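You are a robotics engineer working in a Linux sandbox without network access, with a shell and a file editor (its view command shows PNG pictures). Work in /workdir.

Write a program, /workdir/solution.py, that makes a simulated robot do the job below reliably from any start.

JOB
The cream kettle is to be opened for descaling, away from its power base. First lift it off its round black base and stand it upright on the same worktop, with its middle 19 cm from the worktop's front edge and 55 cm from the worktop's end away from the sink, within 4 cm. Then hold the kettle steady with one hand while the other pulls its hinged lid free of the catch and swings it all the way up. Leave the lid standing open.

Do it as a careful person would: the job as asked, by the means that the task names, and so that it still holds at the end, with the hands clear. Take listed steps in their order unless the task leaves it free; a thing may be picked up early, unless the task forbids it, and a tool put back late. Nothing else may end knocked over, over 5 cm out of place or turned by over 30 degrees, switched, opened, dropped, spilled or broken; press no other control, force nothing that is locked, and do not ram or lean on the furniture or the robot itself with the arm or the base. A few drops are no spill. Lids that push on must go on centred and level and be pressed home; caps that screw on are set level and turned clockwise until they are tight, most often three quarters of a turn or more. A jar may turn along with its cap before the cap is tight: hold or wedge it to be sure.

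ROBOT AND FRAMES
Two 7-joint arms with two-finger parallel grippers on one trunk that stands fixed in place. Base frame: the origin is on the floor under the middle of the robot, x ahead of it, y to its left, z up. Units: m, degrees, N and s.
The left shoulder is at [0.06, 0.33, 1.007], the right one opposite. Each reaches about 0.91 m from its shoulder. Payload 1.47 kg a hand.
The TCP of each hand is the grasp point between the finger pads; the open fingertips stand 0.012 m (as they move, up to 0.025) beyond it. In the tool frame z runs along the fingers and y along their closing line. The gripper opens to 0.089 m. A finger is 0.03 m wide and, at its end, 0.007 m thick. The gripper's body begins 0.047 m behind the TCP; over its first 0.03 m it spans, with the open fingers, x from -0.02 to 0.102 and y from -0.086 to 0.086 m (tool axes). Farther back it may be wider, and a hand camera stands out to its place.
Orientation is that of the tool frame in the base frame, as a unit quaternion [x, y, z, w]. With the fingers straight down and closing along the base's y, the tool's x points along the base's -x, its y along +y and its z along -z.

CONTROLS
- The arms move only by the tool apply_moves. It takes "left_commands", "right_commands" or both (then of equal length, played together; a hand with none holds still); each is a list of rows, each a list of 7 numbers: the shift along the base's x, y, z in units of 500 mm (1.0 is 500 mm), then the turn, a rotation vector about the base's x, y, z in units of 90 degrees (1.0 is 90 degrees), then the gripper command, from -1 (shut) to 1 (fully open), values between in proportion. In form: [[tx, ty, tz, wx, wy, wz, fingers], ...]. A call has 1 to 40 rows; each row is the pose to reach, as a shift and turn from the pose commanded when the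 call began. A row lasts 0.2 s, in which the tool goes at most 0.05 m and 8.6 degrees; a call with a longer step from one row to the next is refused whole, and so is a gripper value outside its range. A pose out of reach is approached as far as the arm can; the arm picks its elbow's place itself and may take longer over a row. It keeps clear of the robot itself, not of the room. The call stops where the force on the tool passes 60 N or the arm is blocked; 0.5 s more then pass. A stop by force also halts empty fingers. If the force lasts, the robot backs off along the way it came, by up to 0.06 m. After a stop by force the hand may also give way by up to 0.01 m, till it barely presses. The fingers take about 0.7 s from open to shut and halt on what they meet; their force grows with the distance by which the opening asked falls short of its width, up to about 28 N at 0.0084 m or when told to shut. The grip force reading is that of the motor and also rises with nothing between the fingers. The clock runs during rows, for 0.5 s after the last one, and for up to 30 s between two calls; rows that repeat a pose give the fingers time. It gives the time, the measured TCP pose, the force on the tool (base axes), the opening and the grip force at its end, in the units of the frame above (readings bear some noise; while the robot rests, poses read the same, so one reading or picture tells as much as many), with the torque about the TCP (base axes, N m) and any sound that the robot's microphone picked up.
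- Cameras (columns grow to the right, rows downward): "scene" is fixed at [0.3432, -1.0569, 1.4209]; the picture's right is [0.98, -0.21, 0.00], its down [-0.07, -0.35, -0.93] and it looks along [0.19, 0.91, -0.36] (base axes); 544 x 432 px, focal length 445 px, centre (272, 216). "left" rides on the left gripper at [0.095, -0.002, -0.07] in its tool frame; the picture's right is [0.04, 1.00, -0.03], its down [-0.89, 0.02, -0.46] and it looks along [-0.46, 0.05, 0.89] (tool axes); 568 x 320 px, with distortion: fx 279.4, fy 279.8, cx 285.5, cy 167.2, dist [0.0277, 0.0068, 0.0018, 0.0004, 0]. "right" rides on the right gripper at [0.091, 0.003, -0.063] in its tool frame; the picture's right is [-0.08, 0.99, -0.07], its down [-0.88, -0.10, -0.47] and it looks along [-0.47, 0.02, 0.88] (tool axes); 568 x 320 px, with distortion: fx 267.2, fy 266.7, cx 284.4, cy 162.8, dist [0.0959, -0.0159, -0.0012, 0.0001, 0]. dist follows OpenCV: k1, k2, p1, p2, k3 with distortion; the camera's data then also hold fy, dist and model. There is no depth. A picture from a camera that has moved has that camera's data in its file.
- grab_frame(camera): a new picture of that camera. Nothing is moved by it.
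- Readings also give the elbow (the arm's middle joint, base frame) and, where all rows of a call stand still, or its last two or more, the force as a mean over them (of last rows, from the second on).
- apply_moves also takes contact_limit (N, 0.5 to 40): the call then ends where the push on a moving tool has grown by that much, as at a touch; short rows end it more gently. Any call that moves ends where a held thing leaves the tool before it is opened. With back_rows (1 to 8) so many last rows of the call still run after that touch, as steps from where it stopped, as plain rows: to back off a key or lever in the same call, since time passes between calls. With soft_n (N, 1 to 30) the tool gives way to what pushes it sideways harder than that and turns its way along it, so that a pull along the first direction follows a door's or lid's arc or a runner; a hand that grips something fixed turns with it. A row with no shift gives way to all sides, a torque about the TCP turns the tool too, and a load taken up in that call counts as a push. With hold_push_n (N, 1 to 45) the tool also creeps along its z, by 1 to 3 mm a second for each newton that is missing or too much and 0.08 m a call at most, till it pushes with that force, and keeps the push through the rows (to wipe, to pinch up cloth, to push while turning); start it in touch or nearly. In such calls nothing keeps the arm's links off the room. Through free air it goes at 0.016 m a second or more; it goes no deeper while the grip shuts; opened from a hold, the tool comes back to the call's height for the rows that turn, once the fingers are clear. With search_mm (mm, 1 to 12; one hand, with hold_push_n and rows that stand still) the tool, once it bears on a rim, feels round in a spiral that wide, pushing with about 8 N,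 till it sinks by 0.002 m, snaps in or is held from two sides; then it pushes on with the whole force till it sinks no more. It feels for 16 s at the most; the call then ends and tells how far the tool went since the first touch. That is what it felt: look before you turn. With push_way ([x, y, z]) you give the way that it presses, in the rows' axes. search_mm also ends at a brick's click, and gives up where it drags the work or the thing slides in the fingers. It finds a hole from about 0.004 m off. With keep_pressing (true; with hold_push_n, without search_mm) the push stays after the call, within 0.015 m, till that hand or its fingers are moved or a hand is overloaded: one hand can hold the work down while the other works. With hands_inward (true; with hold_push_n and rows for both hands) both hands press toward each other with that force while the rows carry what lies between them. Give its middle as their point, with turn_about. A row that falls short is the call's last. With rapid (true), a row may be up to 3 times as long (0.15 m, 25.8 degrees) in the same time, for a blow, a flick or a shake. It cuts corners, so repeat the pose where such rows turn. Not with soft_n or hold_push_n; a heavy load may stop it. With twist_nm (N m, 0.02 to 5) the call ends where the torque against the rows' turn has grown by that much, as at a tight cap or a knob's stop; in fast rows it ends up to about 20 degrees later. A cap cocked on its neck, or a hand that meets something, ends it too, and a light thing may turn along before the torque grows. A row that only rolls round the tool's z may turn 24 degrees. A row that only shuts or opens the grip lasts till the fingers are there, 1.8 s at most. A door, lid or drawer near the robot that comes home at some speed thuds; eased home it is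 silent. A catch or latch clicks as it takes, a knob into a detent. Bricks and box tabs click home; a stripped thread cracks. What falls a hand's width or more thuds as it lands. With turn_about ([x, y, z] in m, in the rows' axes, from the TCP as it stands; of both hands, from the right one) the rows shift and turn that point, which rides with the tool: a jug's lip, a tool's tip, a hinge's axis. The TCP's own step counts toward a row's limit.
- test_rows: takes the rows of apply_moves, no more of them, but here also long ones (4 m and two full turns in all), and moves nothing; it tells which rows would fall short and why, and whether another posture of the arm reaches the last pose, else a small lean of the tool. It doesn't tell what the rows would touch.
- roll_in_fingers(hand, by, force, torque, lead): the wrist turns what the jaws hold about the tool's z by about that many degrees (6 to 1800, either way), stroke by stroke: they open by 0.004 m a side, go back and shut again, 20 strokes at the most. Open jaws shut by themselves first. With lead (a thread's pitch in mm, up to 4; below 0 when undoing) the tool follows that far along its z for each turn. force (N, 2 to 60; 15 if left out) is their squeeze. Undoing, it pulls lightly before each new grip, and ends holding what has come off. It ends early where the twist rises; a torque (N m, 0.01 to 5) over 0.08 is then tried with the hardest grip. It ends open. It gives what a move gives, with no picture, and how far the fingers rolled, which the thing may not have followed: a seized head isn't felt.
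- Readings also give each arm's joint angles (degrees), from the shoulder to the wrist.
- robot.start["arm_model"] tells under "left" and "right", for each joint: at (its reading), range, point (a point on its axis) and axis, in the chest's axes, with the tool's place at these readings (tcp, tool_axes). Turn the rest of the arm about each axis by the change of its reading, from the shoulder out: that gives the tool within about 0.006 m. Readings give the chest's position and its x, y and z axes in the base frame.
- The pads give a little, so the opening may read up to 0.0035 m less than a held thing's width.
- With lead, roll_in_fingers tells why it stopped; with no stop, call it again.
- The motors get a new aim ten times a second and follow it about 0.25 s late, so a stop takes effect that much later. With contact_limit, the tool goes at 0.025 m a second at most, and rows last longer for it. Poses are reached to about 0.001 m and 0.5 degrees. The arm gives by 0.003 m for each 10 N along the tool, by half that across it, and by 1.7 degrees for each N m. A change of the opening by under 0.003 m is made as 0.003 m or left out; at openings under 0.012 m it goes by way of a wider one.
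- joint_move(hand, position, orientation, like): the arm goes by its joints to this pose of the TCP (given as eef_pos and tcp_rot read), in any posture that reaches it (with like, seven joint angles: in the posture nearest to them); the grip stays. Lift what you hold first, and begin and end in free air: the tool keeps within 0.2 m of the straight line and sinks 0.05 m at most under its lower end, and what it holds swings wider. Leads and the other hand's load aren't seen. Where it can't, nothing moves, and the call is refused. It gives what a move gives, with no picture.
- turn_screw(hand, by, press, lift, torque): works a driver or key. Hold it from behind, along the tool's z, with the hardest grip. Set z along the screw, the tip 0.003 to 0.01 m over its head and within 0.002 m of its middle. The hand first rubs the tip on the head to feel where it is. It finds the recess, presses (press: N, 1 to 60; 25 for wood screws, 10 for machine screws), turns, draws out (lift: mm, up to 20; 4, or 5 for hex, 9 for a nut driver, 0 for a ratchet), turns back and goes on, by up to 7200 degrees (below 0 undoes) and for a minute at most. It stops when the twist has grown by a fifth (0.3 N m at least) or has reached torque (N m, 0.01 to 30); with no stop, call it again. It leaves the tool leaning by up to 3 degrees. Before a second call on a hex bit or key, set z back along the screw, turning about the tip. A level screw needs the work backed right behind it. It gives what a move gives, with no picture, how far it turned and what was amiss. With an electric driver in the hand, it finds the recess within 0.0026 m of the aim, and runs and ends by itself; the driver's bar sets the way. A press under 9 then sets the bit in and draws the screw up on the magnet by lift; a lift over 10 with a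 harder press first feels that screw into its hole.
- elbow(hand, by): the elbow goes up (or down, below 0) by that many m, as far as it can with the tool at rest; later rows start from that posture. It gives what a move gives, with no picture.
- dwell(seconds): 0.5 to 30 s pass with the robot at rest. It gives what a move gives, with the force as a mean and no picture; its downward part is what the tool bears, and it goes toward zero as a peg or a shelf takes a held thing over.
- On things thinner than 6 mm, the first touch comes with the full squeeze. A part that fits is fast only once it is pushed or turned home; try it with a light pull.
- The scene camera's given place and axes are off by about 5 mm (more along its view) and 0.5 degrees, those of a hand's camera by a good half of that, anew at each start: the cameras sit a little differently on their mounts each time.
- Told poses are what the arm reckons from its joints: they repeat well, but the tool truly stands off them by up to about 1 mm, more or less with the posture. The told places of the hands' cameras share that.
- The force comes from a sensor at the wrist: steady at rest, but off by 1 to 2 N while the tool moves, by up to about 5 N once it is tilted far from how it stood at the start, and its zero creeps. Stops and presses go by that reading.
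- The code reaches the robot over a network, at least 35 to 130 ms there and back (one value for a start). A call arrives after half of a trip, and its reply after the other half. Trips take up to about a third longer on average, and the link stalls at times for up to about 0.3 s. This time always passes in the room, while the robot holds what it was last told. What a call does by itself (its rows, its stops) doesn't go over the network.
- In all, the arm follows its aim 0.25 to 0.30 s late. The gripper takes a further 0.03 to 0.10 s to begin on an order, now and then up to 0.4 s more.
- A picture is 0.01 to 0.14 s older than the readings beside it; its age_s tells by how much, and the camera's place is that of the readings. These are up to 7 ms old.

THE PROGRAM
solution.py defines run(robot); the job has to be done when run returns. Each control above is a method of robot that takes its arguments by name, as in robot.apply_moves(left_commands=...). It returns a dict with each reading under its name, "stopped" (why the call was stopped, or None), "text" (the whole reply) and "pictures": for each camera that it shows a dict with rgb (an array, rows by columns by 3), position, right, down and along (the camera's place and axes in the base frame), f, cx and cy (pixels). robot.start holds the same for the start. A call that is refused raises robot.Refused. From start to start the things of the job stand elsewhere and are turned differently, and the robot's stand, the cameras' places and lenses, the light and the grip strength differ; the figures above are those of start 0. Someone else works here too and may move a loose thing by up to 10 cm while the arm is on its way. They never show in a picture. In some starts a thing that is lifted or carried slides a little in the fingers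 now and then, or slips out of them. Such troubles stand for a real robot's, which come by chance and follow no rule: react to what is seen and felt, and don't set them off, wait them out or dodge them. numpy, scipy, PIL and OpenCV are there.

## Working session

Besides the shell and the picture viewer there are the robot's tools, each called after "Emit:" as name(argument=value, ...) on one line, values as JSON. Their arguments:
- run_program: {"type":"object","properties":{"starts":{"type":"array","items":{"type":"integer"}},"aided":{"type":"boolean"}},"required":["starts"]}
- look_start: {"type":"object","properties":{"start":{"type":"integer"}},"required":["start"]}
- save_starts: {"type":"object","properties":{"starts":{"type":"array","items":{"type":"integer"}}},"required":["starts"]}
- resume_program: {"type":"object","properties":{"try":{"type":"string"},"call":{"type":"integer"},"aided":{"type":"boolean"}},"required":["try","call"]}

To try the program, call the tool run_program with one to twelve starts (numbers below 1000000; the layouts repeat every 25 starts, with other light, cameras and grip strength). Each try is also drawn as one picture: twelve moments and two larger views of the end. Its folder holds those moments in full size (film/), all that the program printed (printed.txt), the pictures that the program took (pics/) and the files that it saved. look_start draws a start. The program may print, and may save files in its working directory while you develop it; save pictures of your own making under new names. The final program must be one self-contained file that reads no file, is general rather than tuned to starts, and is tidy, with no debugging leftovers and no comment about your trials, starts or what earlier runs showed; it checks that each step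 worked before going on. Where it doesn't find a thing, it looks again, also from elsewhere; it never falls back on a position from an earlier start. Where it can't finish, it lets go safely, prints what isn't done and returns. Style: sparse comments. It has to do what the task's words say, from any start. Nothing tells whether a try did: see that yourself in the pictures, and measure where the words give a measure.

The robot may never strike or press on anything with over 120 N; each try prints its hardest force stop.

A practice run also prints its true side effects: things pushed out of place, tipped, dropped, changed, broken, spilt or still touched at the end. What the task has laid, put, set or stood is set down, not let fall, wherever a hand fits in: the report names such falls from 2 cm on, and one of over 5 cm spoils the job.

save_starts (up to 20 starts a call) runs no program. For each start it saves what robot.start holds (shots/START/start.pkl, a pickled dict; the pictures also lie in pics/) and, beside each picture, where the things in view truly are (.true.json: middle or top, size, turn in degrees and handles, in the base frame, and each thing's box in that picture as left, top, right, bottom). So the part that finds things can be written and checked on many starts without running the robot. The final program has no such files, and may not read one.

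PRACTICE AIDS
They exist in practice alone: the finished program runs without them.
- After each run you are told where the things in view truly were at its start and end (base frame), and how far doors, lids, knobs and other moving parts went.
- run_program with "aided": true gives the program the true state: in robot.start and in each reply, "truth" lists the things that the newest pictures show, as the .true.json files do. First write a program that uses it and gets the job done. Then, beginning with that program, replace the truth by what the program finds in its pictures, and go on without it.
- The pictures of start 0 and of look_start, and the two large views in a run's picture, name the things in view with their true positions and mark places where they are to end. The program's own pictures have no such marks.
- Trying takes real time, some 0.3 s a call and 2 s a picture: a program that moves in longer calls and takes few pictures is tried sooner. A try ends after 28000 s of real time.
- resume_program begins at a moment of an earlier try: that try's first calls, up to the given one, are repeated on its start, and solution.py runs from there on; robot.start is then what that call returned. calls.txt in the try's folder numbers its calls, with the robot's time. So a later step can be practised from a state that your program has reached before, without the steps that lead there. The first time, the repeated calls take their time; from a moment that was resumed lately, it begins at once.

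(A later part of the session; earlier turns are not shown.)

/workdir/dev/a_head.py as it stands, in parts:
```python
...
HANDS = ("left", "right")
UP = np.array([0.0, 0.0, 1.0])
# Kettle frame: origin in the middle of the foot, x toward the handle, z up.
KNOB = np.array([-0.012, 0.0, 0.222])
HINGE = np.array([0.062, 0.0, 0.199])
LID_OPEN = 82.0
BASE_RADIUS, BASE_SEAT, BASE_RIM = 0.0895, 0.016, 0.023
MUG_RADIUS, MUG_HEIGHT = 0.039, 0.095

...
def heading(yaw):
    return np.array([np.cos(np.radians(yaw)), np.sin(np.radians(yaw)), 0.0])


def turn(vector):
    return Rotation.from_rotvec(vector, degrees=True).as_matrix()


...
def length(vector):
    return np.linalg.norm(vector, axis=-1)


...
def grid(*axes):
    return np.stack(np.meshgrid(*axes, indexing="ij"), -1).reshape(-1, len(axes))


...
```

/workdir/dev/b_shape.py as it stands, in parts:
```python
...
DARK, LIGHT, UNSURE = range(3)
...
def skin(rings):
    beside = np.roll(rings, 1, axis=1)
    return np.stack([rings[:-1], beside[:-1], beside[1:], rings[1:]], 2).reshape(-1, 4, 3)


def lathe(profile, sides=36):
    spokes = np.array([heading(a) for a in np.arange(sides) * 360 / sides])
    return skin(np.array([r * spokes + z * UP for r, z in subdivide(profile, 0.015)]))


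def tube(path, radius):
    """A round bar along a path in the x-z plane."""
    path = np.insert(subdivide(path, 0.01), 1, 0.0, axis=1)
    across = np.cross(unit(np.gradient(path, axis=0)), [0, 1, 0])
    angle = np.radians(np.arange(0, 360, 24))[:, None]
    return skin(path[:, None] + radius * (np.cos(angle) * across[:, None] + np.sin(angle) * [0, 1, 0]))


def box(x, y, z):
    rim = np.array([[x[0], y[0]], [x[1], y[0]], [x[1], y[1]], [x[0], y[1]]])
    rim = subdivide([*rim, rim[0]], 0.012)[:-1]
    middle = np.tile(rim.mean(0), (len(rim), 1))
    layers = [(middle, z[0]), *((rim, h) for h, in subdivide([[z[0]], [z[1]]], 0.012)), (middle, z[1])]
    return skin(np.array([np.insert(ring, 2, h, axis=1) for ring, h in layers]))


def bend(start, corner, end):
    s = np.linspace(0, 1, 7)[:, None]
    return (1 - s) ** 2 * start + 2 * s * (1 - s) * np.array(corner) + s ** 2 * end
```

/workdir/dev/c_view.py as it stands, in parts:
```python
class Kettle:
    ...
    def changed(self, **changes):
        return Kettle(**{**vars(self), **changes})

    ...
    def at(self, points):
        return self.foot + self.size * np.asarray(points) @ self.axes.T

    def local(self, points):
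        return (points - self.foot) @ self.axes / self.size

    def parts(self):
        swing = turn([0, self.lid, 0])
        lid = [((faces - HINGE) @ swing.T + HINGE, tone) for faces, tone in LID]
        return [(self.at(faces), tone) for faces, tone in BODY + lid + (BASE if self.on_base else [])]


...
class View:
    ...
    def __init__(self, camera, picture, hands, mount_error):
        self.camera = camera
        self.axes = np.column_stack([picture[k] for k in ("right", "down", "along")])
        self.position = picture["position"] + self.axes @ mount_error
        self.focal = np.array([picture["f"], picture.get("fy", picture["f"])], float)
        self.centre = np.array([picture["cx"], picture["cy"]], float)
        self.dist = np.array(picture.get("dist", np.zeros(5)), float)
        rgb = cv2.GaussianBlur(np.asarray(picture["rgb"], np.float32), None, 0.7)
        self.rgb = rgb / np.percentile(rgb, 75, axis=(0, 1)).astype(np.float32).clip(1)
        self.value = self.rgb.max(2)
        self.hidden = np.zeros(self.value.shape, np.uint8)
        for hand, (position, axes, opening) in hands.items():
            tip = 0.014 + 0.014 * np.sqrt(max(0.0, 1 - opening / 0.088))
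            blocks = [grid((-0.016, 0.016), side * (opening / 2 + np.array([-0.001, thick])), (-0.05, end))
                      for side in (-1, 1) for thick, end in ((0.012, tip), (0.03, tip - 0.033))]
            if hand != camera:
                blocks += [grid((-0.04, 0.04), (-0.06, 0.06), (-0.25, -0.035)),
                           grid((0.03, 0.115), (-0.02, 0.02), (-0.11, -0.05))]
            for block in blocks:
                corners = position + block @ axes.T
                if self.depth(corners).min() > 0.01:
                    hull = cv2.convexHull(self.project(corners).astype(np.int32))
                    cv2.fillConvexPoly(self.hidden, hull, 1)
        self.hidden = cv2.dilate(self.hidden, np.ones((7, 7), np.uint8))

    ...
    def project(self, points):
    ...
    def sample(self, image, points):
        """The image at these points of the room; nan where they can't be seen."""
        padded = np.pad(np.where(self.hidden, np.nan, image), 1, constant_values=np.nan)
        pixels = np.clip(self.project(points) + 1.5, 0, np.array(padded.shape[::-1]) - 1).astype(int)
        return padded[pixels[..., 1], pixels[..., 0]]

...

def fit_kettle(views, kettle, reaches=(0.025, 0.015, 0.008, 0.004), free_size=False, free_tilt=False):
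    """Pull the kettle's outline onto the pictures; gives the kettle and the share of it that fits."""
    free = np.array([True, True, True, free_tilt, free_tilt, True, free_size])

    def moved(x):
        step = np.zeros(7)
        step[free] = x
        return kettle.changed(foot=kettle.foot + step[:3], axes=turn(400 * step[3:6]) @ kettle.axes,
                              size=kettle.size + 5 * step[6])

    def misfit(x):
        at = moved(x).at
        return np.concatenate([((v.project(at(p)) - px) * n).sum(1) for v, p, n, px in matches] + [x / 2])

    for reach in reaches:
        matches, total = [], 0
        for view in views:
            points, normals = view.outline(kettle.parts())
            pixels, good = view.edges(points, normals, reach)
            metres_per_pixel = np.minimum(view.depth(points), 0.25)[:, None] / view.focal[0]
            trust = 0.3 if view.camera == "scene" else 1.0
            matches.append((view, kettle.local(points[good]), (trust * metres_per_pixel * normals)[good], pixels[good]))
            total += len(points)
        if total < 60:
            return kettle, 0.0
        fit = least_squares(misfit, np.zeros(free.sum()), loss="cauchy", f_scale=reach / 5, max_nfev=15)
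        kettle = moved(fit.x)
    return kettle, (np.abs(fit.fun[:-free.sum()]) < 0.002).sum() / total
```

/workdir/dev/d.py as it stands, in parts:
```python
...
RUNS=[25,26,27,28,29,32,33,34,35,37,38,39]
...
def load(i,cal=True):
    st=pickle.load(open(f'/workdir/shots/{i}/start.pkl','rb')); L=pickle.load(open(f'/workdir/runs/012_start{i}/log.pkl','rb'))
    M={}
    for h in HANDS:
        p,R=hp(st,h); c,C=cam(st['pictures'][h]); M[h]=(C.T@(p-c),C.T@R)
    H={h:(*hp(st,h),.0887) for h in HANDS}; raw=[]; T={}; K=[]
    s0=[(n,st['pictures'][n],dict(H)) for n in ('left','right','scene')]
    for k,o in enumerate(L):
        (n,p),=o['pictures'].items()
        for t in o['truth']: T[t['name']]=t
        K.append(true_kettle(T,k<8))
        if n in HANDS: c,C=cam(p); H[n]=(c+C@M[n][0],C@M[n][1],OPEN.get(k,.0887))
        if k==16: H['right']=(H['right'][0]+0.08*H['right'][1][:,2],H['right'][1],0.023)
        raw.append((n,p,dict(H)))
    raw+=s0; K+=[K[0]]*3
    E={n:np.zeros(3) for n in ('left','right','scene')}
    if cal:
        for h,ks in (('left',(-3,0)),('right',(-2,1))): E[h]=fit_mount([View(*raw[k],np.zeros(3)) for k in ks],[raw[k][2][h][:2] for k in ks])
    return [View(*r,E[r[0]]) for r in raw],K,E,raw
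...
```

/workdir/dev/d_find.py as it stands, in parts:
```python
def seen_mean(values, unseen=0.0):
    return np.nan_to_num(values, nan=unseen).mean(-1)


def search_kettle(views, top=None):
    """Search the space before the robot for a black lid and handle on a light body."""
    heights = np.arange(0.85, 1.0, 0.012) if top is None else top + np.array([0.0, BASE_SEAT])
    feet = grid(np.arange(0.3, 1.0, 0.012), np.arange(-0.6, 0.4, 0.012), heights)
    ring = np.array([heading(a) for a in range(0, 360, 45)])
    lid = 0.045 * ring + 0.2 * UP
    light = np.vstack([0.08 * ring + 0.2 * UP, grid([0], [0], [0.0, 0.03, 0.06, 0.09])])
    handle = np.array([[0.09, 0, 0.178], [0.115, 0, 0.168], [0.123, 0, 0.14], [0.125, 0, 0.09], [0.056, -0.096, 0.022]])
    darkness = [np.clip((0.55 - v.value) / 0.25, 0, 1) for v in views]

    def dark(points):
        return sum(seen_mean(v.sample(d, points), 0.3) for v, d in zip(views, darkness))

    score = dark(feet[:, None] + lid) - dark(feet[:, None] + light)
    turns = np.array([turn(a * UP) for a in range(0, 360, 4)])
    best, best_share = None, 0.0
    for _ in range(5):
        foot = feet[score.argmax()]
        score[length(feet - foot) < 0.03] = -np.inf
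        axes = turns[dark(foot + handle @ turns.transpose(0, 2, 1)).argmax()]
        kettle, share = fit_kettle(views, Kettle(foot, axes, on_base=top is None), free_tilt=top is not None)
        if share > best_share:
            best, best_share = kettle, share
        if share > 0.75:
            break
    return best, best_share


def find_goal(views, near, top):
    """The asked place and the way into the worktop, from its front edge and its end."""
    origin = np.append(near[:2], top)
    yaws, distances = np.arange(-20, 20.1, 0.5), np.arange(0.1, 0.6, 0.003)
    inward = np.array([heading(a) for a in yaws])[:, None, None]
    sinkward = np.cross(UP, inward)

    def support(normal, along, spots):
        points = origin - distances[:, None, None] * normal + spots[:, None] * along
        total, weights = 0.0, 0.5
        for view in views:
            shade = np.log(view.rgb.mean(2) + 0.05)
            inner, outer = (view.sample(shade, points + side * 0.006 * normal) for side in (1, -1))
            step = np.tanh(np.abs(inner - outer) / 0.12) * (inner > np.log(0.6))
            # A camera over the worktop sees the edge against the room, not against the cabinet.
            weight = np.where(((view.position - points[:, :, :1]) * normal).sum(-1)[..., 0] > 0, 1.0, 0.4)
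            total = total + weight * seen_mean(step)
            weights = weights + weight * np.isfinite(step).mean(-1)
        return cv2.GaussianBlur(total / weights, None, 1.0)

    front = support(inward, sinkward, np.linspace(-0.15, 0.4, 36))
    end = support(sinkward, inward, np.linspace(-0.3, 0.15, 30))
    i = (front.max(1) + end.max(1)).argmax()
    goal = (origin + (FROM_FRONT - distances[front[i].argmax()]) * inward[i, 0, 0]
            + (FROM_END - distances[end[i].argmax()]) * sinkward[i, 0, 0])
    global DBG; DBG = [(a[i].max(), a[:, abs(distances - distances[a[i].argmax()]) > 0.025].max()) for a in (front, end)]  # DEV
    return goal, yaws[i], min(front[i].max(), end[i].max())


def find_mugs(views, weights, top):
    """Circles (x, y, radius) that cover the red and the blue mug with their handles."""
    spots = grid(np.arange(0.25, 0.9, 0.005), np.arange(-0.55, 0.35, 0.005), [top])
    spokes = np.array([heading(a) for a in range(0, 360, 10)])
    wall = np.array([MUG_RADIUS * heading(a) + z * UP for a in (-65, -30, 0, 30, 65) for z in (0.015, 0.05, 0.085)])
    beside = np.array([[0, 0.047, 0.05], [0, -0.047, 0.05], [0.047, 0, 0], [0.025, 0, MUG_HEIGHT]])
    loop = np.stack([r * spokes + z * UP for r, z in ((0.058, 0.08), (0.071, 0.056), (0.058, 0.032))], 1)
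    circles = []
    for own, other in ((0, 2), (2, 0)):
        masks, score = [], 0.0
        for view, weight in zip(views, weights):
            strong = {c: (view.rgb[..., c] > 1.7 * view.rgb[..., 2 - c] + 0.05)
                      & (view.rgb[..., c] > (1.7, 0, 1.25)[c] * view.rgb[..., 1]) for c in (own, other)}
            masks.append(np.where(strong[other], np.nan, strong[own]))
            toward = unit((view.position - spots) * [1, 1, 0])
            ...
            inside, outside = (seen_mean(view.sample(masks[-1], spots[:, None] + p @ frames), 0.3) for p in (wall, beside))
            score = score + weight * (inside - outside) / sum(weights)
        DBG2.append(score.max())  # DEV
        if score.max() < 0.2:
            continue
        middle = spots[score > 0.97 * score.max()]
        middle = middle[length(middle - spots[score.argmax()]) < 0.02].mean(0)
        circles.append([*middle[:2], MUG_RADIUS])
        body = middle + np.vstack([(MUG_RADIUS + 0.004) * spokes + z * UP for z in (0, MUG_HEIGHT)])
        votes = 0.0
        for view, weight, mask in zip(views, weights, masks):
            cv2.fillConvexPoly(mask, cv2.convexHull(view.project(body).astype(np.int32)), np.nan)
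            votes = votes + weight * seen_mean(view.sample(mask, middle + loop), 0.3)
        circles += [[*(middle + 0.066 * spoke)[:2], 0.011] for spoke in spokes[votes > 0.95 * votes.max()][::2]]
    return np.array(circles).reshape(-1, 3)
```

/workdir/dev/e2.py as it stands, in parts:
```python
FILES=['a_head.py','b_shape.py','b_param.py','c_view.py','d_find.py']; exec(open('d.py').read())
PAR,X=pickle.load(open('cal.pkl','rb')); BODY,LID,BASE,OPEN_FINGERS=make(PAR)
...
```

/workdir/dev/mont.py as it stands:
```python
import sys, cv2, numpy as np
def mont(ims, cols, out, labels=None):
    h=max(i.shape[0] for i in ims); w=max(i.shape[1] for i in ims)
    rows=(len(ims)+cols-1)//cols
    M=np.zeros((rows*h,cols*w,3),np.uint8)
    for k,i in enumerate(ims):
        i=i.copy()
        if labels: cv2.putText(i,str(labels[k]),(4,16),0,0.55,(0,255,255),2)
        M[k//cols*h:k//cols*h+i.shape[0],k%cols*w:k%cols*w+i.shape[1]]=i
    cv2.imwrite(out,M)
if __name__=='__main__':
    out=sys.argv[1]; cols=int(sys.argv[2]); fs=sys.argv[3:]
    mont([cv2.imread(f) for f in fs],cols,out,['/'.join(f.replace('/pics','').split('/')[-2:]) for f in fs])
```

```bash
cd /workdir/dev && cat > b_model.py <<'E'
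HANDLE_PATH = [(0.062, 0.177), *bend((0.074, 0.179), (0.1235, 0.1875), (0.1226, 0.146)), (0.125, 0.1),
               *bend((0.1257, 0.07), (0.1215, 0.0495), (0.103, 0.0435)), (0.077, 0.036)]
SWITCH = np.vstack([box((0.078, 0.098), (-0.005, 0.005), (0.02, 0.024)),
                    box((0.098, 0.1255), (-0.012, 0.012), (0.019, 0.025))]) @ turn(-60 * UP).T
BODY = [
    (lathe([(0.075, 0.013), (0.0788, 0.021), (0.071, 0.1), (0.056, 0.196)]), LIGHT),
    (lathe([(0.0775, 0.0), (0.0775, 0.013)]), DARK),
    (lathe([(0.052, 0.194), (0.0, 0.185)]), UNSURE),
    (lathe([(0.02, 0.175), (0.033, 0.196), (0.0, 0.196)], 12) + [-0.047, 0, 0], UNSURE),
    (box((0.057, 0.064), (-0.0145, 0.0145), (0.196, 0.202)), DARK),
    (tube(HANDLE_PATH, 0.0115), DARK),
    (SWITCH, DARK),
]
LID = [
    (lathe([(0.0594, 0.1966), (0.0574, 0.2016), (0.04, 0.206), (0.0, 0.208)]).clip([-0.042, -1, -1]), DARK),
    (lathe([(0.006, -0.013), (0.006, -0.005), (0.012, -0.002), (0.012, 0.002), (0.008, 0.005), (0.0, 0.006)], 16)
     + KNOB, DARK),
]
BASE = [(lathe([(BASE_RADIUS, -BASE_SEAT), (BASE_RADIUS, 0.01), (0.079, 0.01)]), DARK)]
OPEN_FINGERS = [(box((-0.0147, 0.0147), (0.0446, outer), span) * [1, side, 1], tone) for side in (-1, 1)
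                for outer, span, tone in ((0.0523, (-0.006, 0.0104), DARK), (0.056, (-0.04, -0.006), UNSURE))]

# Circles (x, y, radius) in the kettle frame that have to stay clear of the mugs.
FOOTPRINT = np.array([[0, 0, 0.08], [0.048, -0.083, 0.016], [0.057, -0.099, 0.018], [0.1, 0, 0.012], [0.125, 0, 0.014]])
STEADYING_HAND = np.array([[0.15, 0, 0.012], [0.155, -0.04, 0.015], [0.15, -0.11, 0.02]])


E
sed -i 's/BASE_RADIUS, BASE_SEAT, BASE_RIM = 0.0895/BASE_RADIUS, BASE_SEAT, BASE_RIM = 0.089/' a_head.py
python3 - <<'E'
s=open('a_head.py').read()
s=s.replace("KNOB = np.array","MIDDLE = np.array([0.016, 0.0, 0.0])  # between the body's axis and the middle of the whole outline\nCARRY_GRIP = np.array([0.1235, -0.003, 0.134])\nSTEADY_GRIP = np.array([0.1255, -0.004, 0.107])\nKNOB = np.array")
s=s.replace("LID_OPEN = 82.0\n","LID_OPEN = 82.0\nFOOT_RADIUS = 0.078\n")
open('a_head.py','w').write(s)
s=open('c_view.py').read()
s=s.replace('''    def parts(self):
        swing = turn([0, self.lid, 0])
        lid = [((faces - HINGE) @ swing.T + HINGE, tone) for faces, tone in LID]
        return [(self.at(faces), tone) for faces, tone in BODY + lid + (BASE if self.on_base else [])]
''','''    def on_lid(self, points):
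        return self.at((points - HINGE) @ turn([0, self.lid, 0]).T + HINGE)

    def parts(self):
        return ([(self.at(faces), tone) for faces, tone in BODY + (BASE if self.on_base else [])]
                + [(self.on_lid(faces), tone) for faces, tone in LID])
''')
s=s.replace('''            trust = 0.3 if view.camera == "scene" else 1.0
            matches.append((view, kettle.local(points[good]), (trust * metres_per_pixel * normals)[good], pixels[good]))
''','''            matches.append((view, kettle.local(points[good]), (metres_per_pixel * normals)[good], pixels[good]))
''')
s=s.replace("        self.value = self.rgb.max(2)\n","        self.value = self.rgb.max(2)\n        self.darkness = np.clip((0.55 - self.value) / 0.25, 0, 1)\n")
open('c_view.py','w').write(s)
s=open('d_find.py').read()
a=s.index('def search_kettle'); b=s.index('def find_goal')
s=s[:a]+'''def darkness(views, points):
    return sum(seen_mean(view.sample(view.darkness, points), 0.3) for view in views)


def search_kettle(views, top=None):
    """Search the space before the robot for a black lid and handle on a light body."""
    heights = np.arange(0.85, 1.0, 0.012) if top is None else top + np.array([0.0, BASE_SEAT])
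    feet = grid(np.arange(0.3, 1.0, 0.012), np.arange(-0.6, 0.4, 0.012), heights)
    lid = 0.045 * spokes(8) + 0.2 * UP
    light = np.vstack([0.08 * spokes(8) + 0.2 * UP, grid([0], [0], [0.0, 0.03, 0.06, 0.09])])
    score = darkness(views, feet[:, None] + lid) - darkness(views, feet[:, None] + light)
    outriggers = np.vstack([np.insert(HANDLE_PATH[2::2], 1, 0.0, axis=1), SWITCH.mean((0, 1))])
    turns = np.array([turn(a * UP) for a in range(0, 360, 4)])
    near_views = [view for view in views if view.camera in HANDS]
    best, best_share = None, 0.0
    for _ in range(5):
        foot = feet[score.argmax()]
        score[length(feet - foot) < 0.03] = -np.inf
        axes = turns[darkness(views, foot + outriggers @ turns.transpose(0, 2, 1)).argmax()]
        kettle, share = fit_kettle(near_views, Kettle(foot, axes, on_base=top is None), free_tilt=top is not None)
        if share > best_share:
            best, best_share = kettle, share
        if share > 0.75:
            break
    return best, best_share


def lid_angle(views, kettle):
    def score(angle):
        inside, outside = (kettle.changed(lid=angle).on_lid((radius * spokes(24)).clip([cut, -1, -1]) + 0.2 * UP)
                           for radius, cut in ((0.055, -0.037), (0.065, -0.048)))
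        return darkness(views, inside) - darkness(views, outside)

    return max(range(0, 91), key=score)


'''+s[b:]
s=s.replace("    spokes = np.array([heading(a) for a in range(0, 360, 10)])\n","    around = spokes(36)\n").replace("r * spokes + z","r * around + z").replace(") * spokes + z",") * around + z").replace("in spokes[votes","in around[votes")
open('d_find.py','w').write(s)
s=open('b_shape.py').read()
s=s.replace('''    spokes = np.array([heading(a) for a in np.arange(sides) * 360 / sides])
    return skin(np.array([r * spokes + z''','''    return skin(np.array([r * spokes(sides) + z''')
open('b_shape.py','w').write(s)
s=open('a_head.py').read()
s=s.replace('''def turn(vector)''','''def spokes(count):
    return np.array([heading(360 * i / count) for i in range(count)])


def turn(vector)''')
open('a_head.py','w').write(s)
s=open('c_view.py').read()
s=s.replace("def fit_kettle(views, kettle, reaches=(0.025, 0.015, 0.008, 0.004), free","def fit_kettle(views, kettle, free").replace("for reach in reaches:","for reach in (0.025, 0.02, 0.012, 0.008, 0.004, 0.004):")
open('c_view.py','w').write(s)
E
cat > e3.py <<'E'
FILES=['a_head.py','b_shape.py','b_model.py','c_view.py','d_find.py']; exec(open('d.py').read())
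rng=np.random.default_rng(0); res={}
for i in RUNS:
    V,K,E,raw=load(i); T=K[0]; DBG2=[]
    k,q=search_kettle([V[0],V[1],V[-1]]); top=k.foot[2]-BASE_SEAT
    L=pickle.load(open(f'/workdir/runs/012_start{i}/log.pkl','rb')); M={tuple(t['centre']):t for o in L for t in o['truth'] if t['name']=='mug'}
    C=find_mugs([V[j] for j in (7,-3,-2,-1)],[3,1,1,1],top)
    me=[length(C[C[:,2]==r,:2]-(t['centre']+(d-0.019)*heading(t['yaw']))[:2]).min()*1000 for t in M.values() for d,r in((0,0.039),(0.066,0.011))]
    print(i,round(q,2),round(k.yaw-T.yaw,1),np.round(me),'sponge',len({tuple(t['centre']) for o in L for t in o['truth'] if t['name']=='sponge'}),'lid',K[22].lid,[lid_angle([V[j] for j in js],K[js[-1]]) for js in ([21,22],[21],[22],[12,13],[16,17],[0,1])])
    for name,js in [('look',[4,5]),('pre',[5,6]),('down',[12,13]),('steady',[13,15]),('knob',[17])]:
        for _ in range(4):
            T=K[js[-1]]; k,q=fit_kettle([V[j] for j in js],T.changed(foot=T.foot+rng.uniform(0.01,0.07)*heading(rng.uniform(0,360)),axes=turn(rng.uniform(-15,15)*UP)@T.axes))
            res.setdefault(name,[]).append((max(length(k.at(p)-T.at(p)) for p in (KNOB,CARRY_GRIP)),q))
for n,a in res.items():
    a=np.array(a); ok=a[:,0]<0.005; print(n,ok.sum(),len(a),'good min',(np.sort(a[ok,1])[:3]*100).round(),'bad max',(a[~ok][np.argsort(-a[~ok,1])[:4]]*[1000,100]).round().tolist())
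E
python3 e3.py
```

```text
25 0.95 -0.0 [12.  6.  4.  4. 13.  6.] sponge 1 lid 82.0 [82, 82, 81, 0, 0, 0]
26 0.95 0.2 [1. 8. 7. 5.] sponge 1 lid 82.0 [81, 81, 81, 0, 0, 2]
27 0.9 -0.1 [ 9.  3. 16. 14.] sponge 1 lid 81.9 [83, 81, 83, 1, 0, 0]
28 0.95 0.0 [ 2.  8. 11.  8.] sponge 0 lid 81.9 [81, 81, 83, 0, 0, 0]
29 0.97 -0.7 [ 7.  7. 10. 19.] sponge 1 lid 82.0 [82, 82, 82, 0, 0, 2]
32 0.9 -0.2 [ 6.  1. 12. 12.] sponge 1 lid 82.0 [82, 81, 82, 0, 0, 0]
33 0.94 0.2 [6. 6. 4. 4.] sponge 1 lid 81.9 [82, 82, 82, 2, 3, 0]
34 0.98 0.2 [11. 10. 12.  4.] sponge 1 lid 81.8 [81, 80, 81, 1, 0, 0]
35 0.98 -0.7 [1. 7. 4. 7.] sponge 1 lid 81.9 [83, 83, 83, 1, 0, 0]
37 0.81 -0.1 [ 8.  3. 12.  8.] sponge 1 lid 82.0 [81, 83, 80, 0, 0, 3]
38 0.93 0.1 [8. 8. 7. 4.] sponge 1 lid 82.0 [81, 84, 79, 0, 1, 0]
39 0.98 0.1 [7. 8. 2. 2.] sponge 1 lid 2.9 [0, 0, 2, 0, 1, 0]
look 30 48 good min [84. 90. 91.] bad max [[20.0, 67.0], [27.0, 61.0], [47.0, 59.0], [24.0, 56.0]]
pre 28 48 good min [82. 83. 83.] bad max [[20.0, 55.0], [61.0, 50.0], [21.0, 47.0], [22.0, 47.0]]
down 29 48 good min [82. 82. 82.] bad max [[25.0, 39.0], [122.0, 34.0], [42.0, 31.0], [115.0, 25.0]]
steady 27 48 good min [83. 84. 84.] bad max [[17.0, 34.0], [71.0, 25.0], [21.0, 25.0], [44.0, 23.0]]
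knob 23 48 good min [97. 97. 97.] bad max [[69.0, 55.0], [44.0, 32.0], [131.0, 29.0], [70.0, 28.0]]
```

```bash
cd /workdir/dev && cat > e4.py <<'E'
FILES=['a_head.py','b_shape.py','b_model.py','c_view.py','d_find.py']; exec(open('d.py').read())
ims=[]
for i in RUNS:
    V,K,E,raw=load(i); T=K[0]; DBG2=[]; top=T.foot[2]-BASE_SEAT
    L=pickle.load(open(f'/workdir/runs/012_start{i}/log.pkl','rb')); M={tuple(t['centre']):t for o in L for t in o['truth'] if t['name']=='mug'}
    C=find_mugs([V[j] for j in (7,-3,-2,-1)],[3,1,1,1],top); out=[]
    for t in M.values():
        for d,r in((0,0.039),(0.066,0.011)):
            e=C[C[:,2]==r,:2]-(t['centre']+(d-0.019)*heading(t['yaw']))[:2]; out+=list(e[length(e).argmin()]*1000)
    print(i,np.round(out),list(M) if len(M)>2 else '')
    if i in(25,27,34):
        for j in (7,-3,-2,-1):
            v=V[j]; im=(np.clip(v.rgb[:,:,::-1]*0.7,0,1)*255).astype(np.uint8)
            for c in(0,2):
                m=((v.rgb[..., c] > 1.7 * v.rgb[..., 2 - c] + 0.05)& (v.rgb[..., c] > (1.7, 0, 1.25)[c] * v.rgb[..., 1])); im[m,1]=160
            im=cv2.resize(im,None,fx=2,fy=2); cs=[]
            for t in list(M.values())[:2]:
                c=np.array(t['centre'])-0.019*heading(t['yaw']); cs.append(v.project(c))
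                for z in(-.0475,.0475): cv2.polylines(im,[(v.project(c+0.039*spokes(24)+z*UP)*2+1).astype(np.int32)],True,(0,0,0))
            ims.append(cv2.getRectSubPix(im,(380,260),tuple(np.mean(cs,0)*2)))
mont(ims,4,'a.png')
E
python3 e4.py
```

```text
25 [ 9. -5.  4.  7.  1. -9. 14.  0. 10. -6.  5.  5.] [(0.529, -0.324, 0.953), (0.511, -0.197, 0.953), (0.528, -0.323, 0.953)]
26 [ 2. -2. -6. -3.  5. -5.  4. -3.] 
27 [ 8. -2. -1. -0.  7. -8. -1. -6.] 
28 [ 2. -2. -6.  2.  4.  2. -3.  2.] 
29 [  5.   1.   6.   1.   4.  -9. -11. -15.] 
32 [ -4.  -5.  -0.  -1.   5. -11.   6. -11.] 
33 [ 1.  6. -0.  6.  3.  2.  3.  2.] 
34 [  7.  16.  -7.  -0.  -0. -12.  -1.   7.] 
35 [-1. -1. -4. -6. -1.  2. -3.  5.] 
37 [  7.  -6.  -3.  -2.   6. -11.   5.  -6.] 
38 [ 4. 10. -5. 16. -1. -1. -1. -3.] 
39 [-6.  1. -7.  0.  1. -4. -2. -2.] 
```

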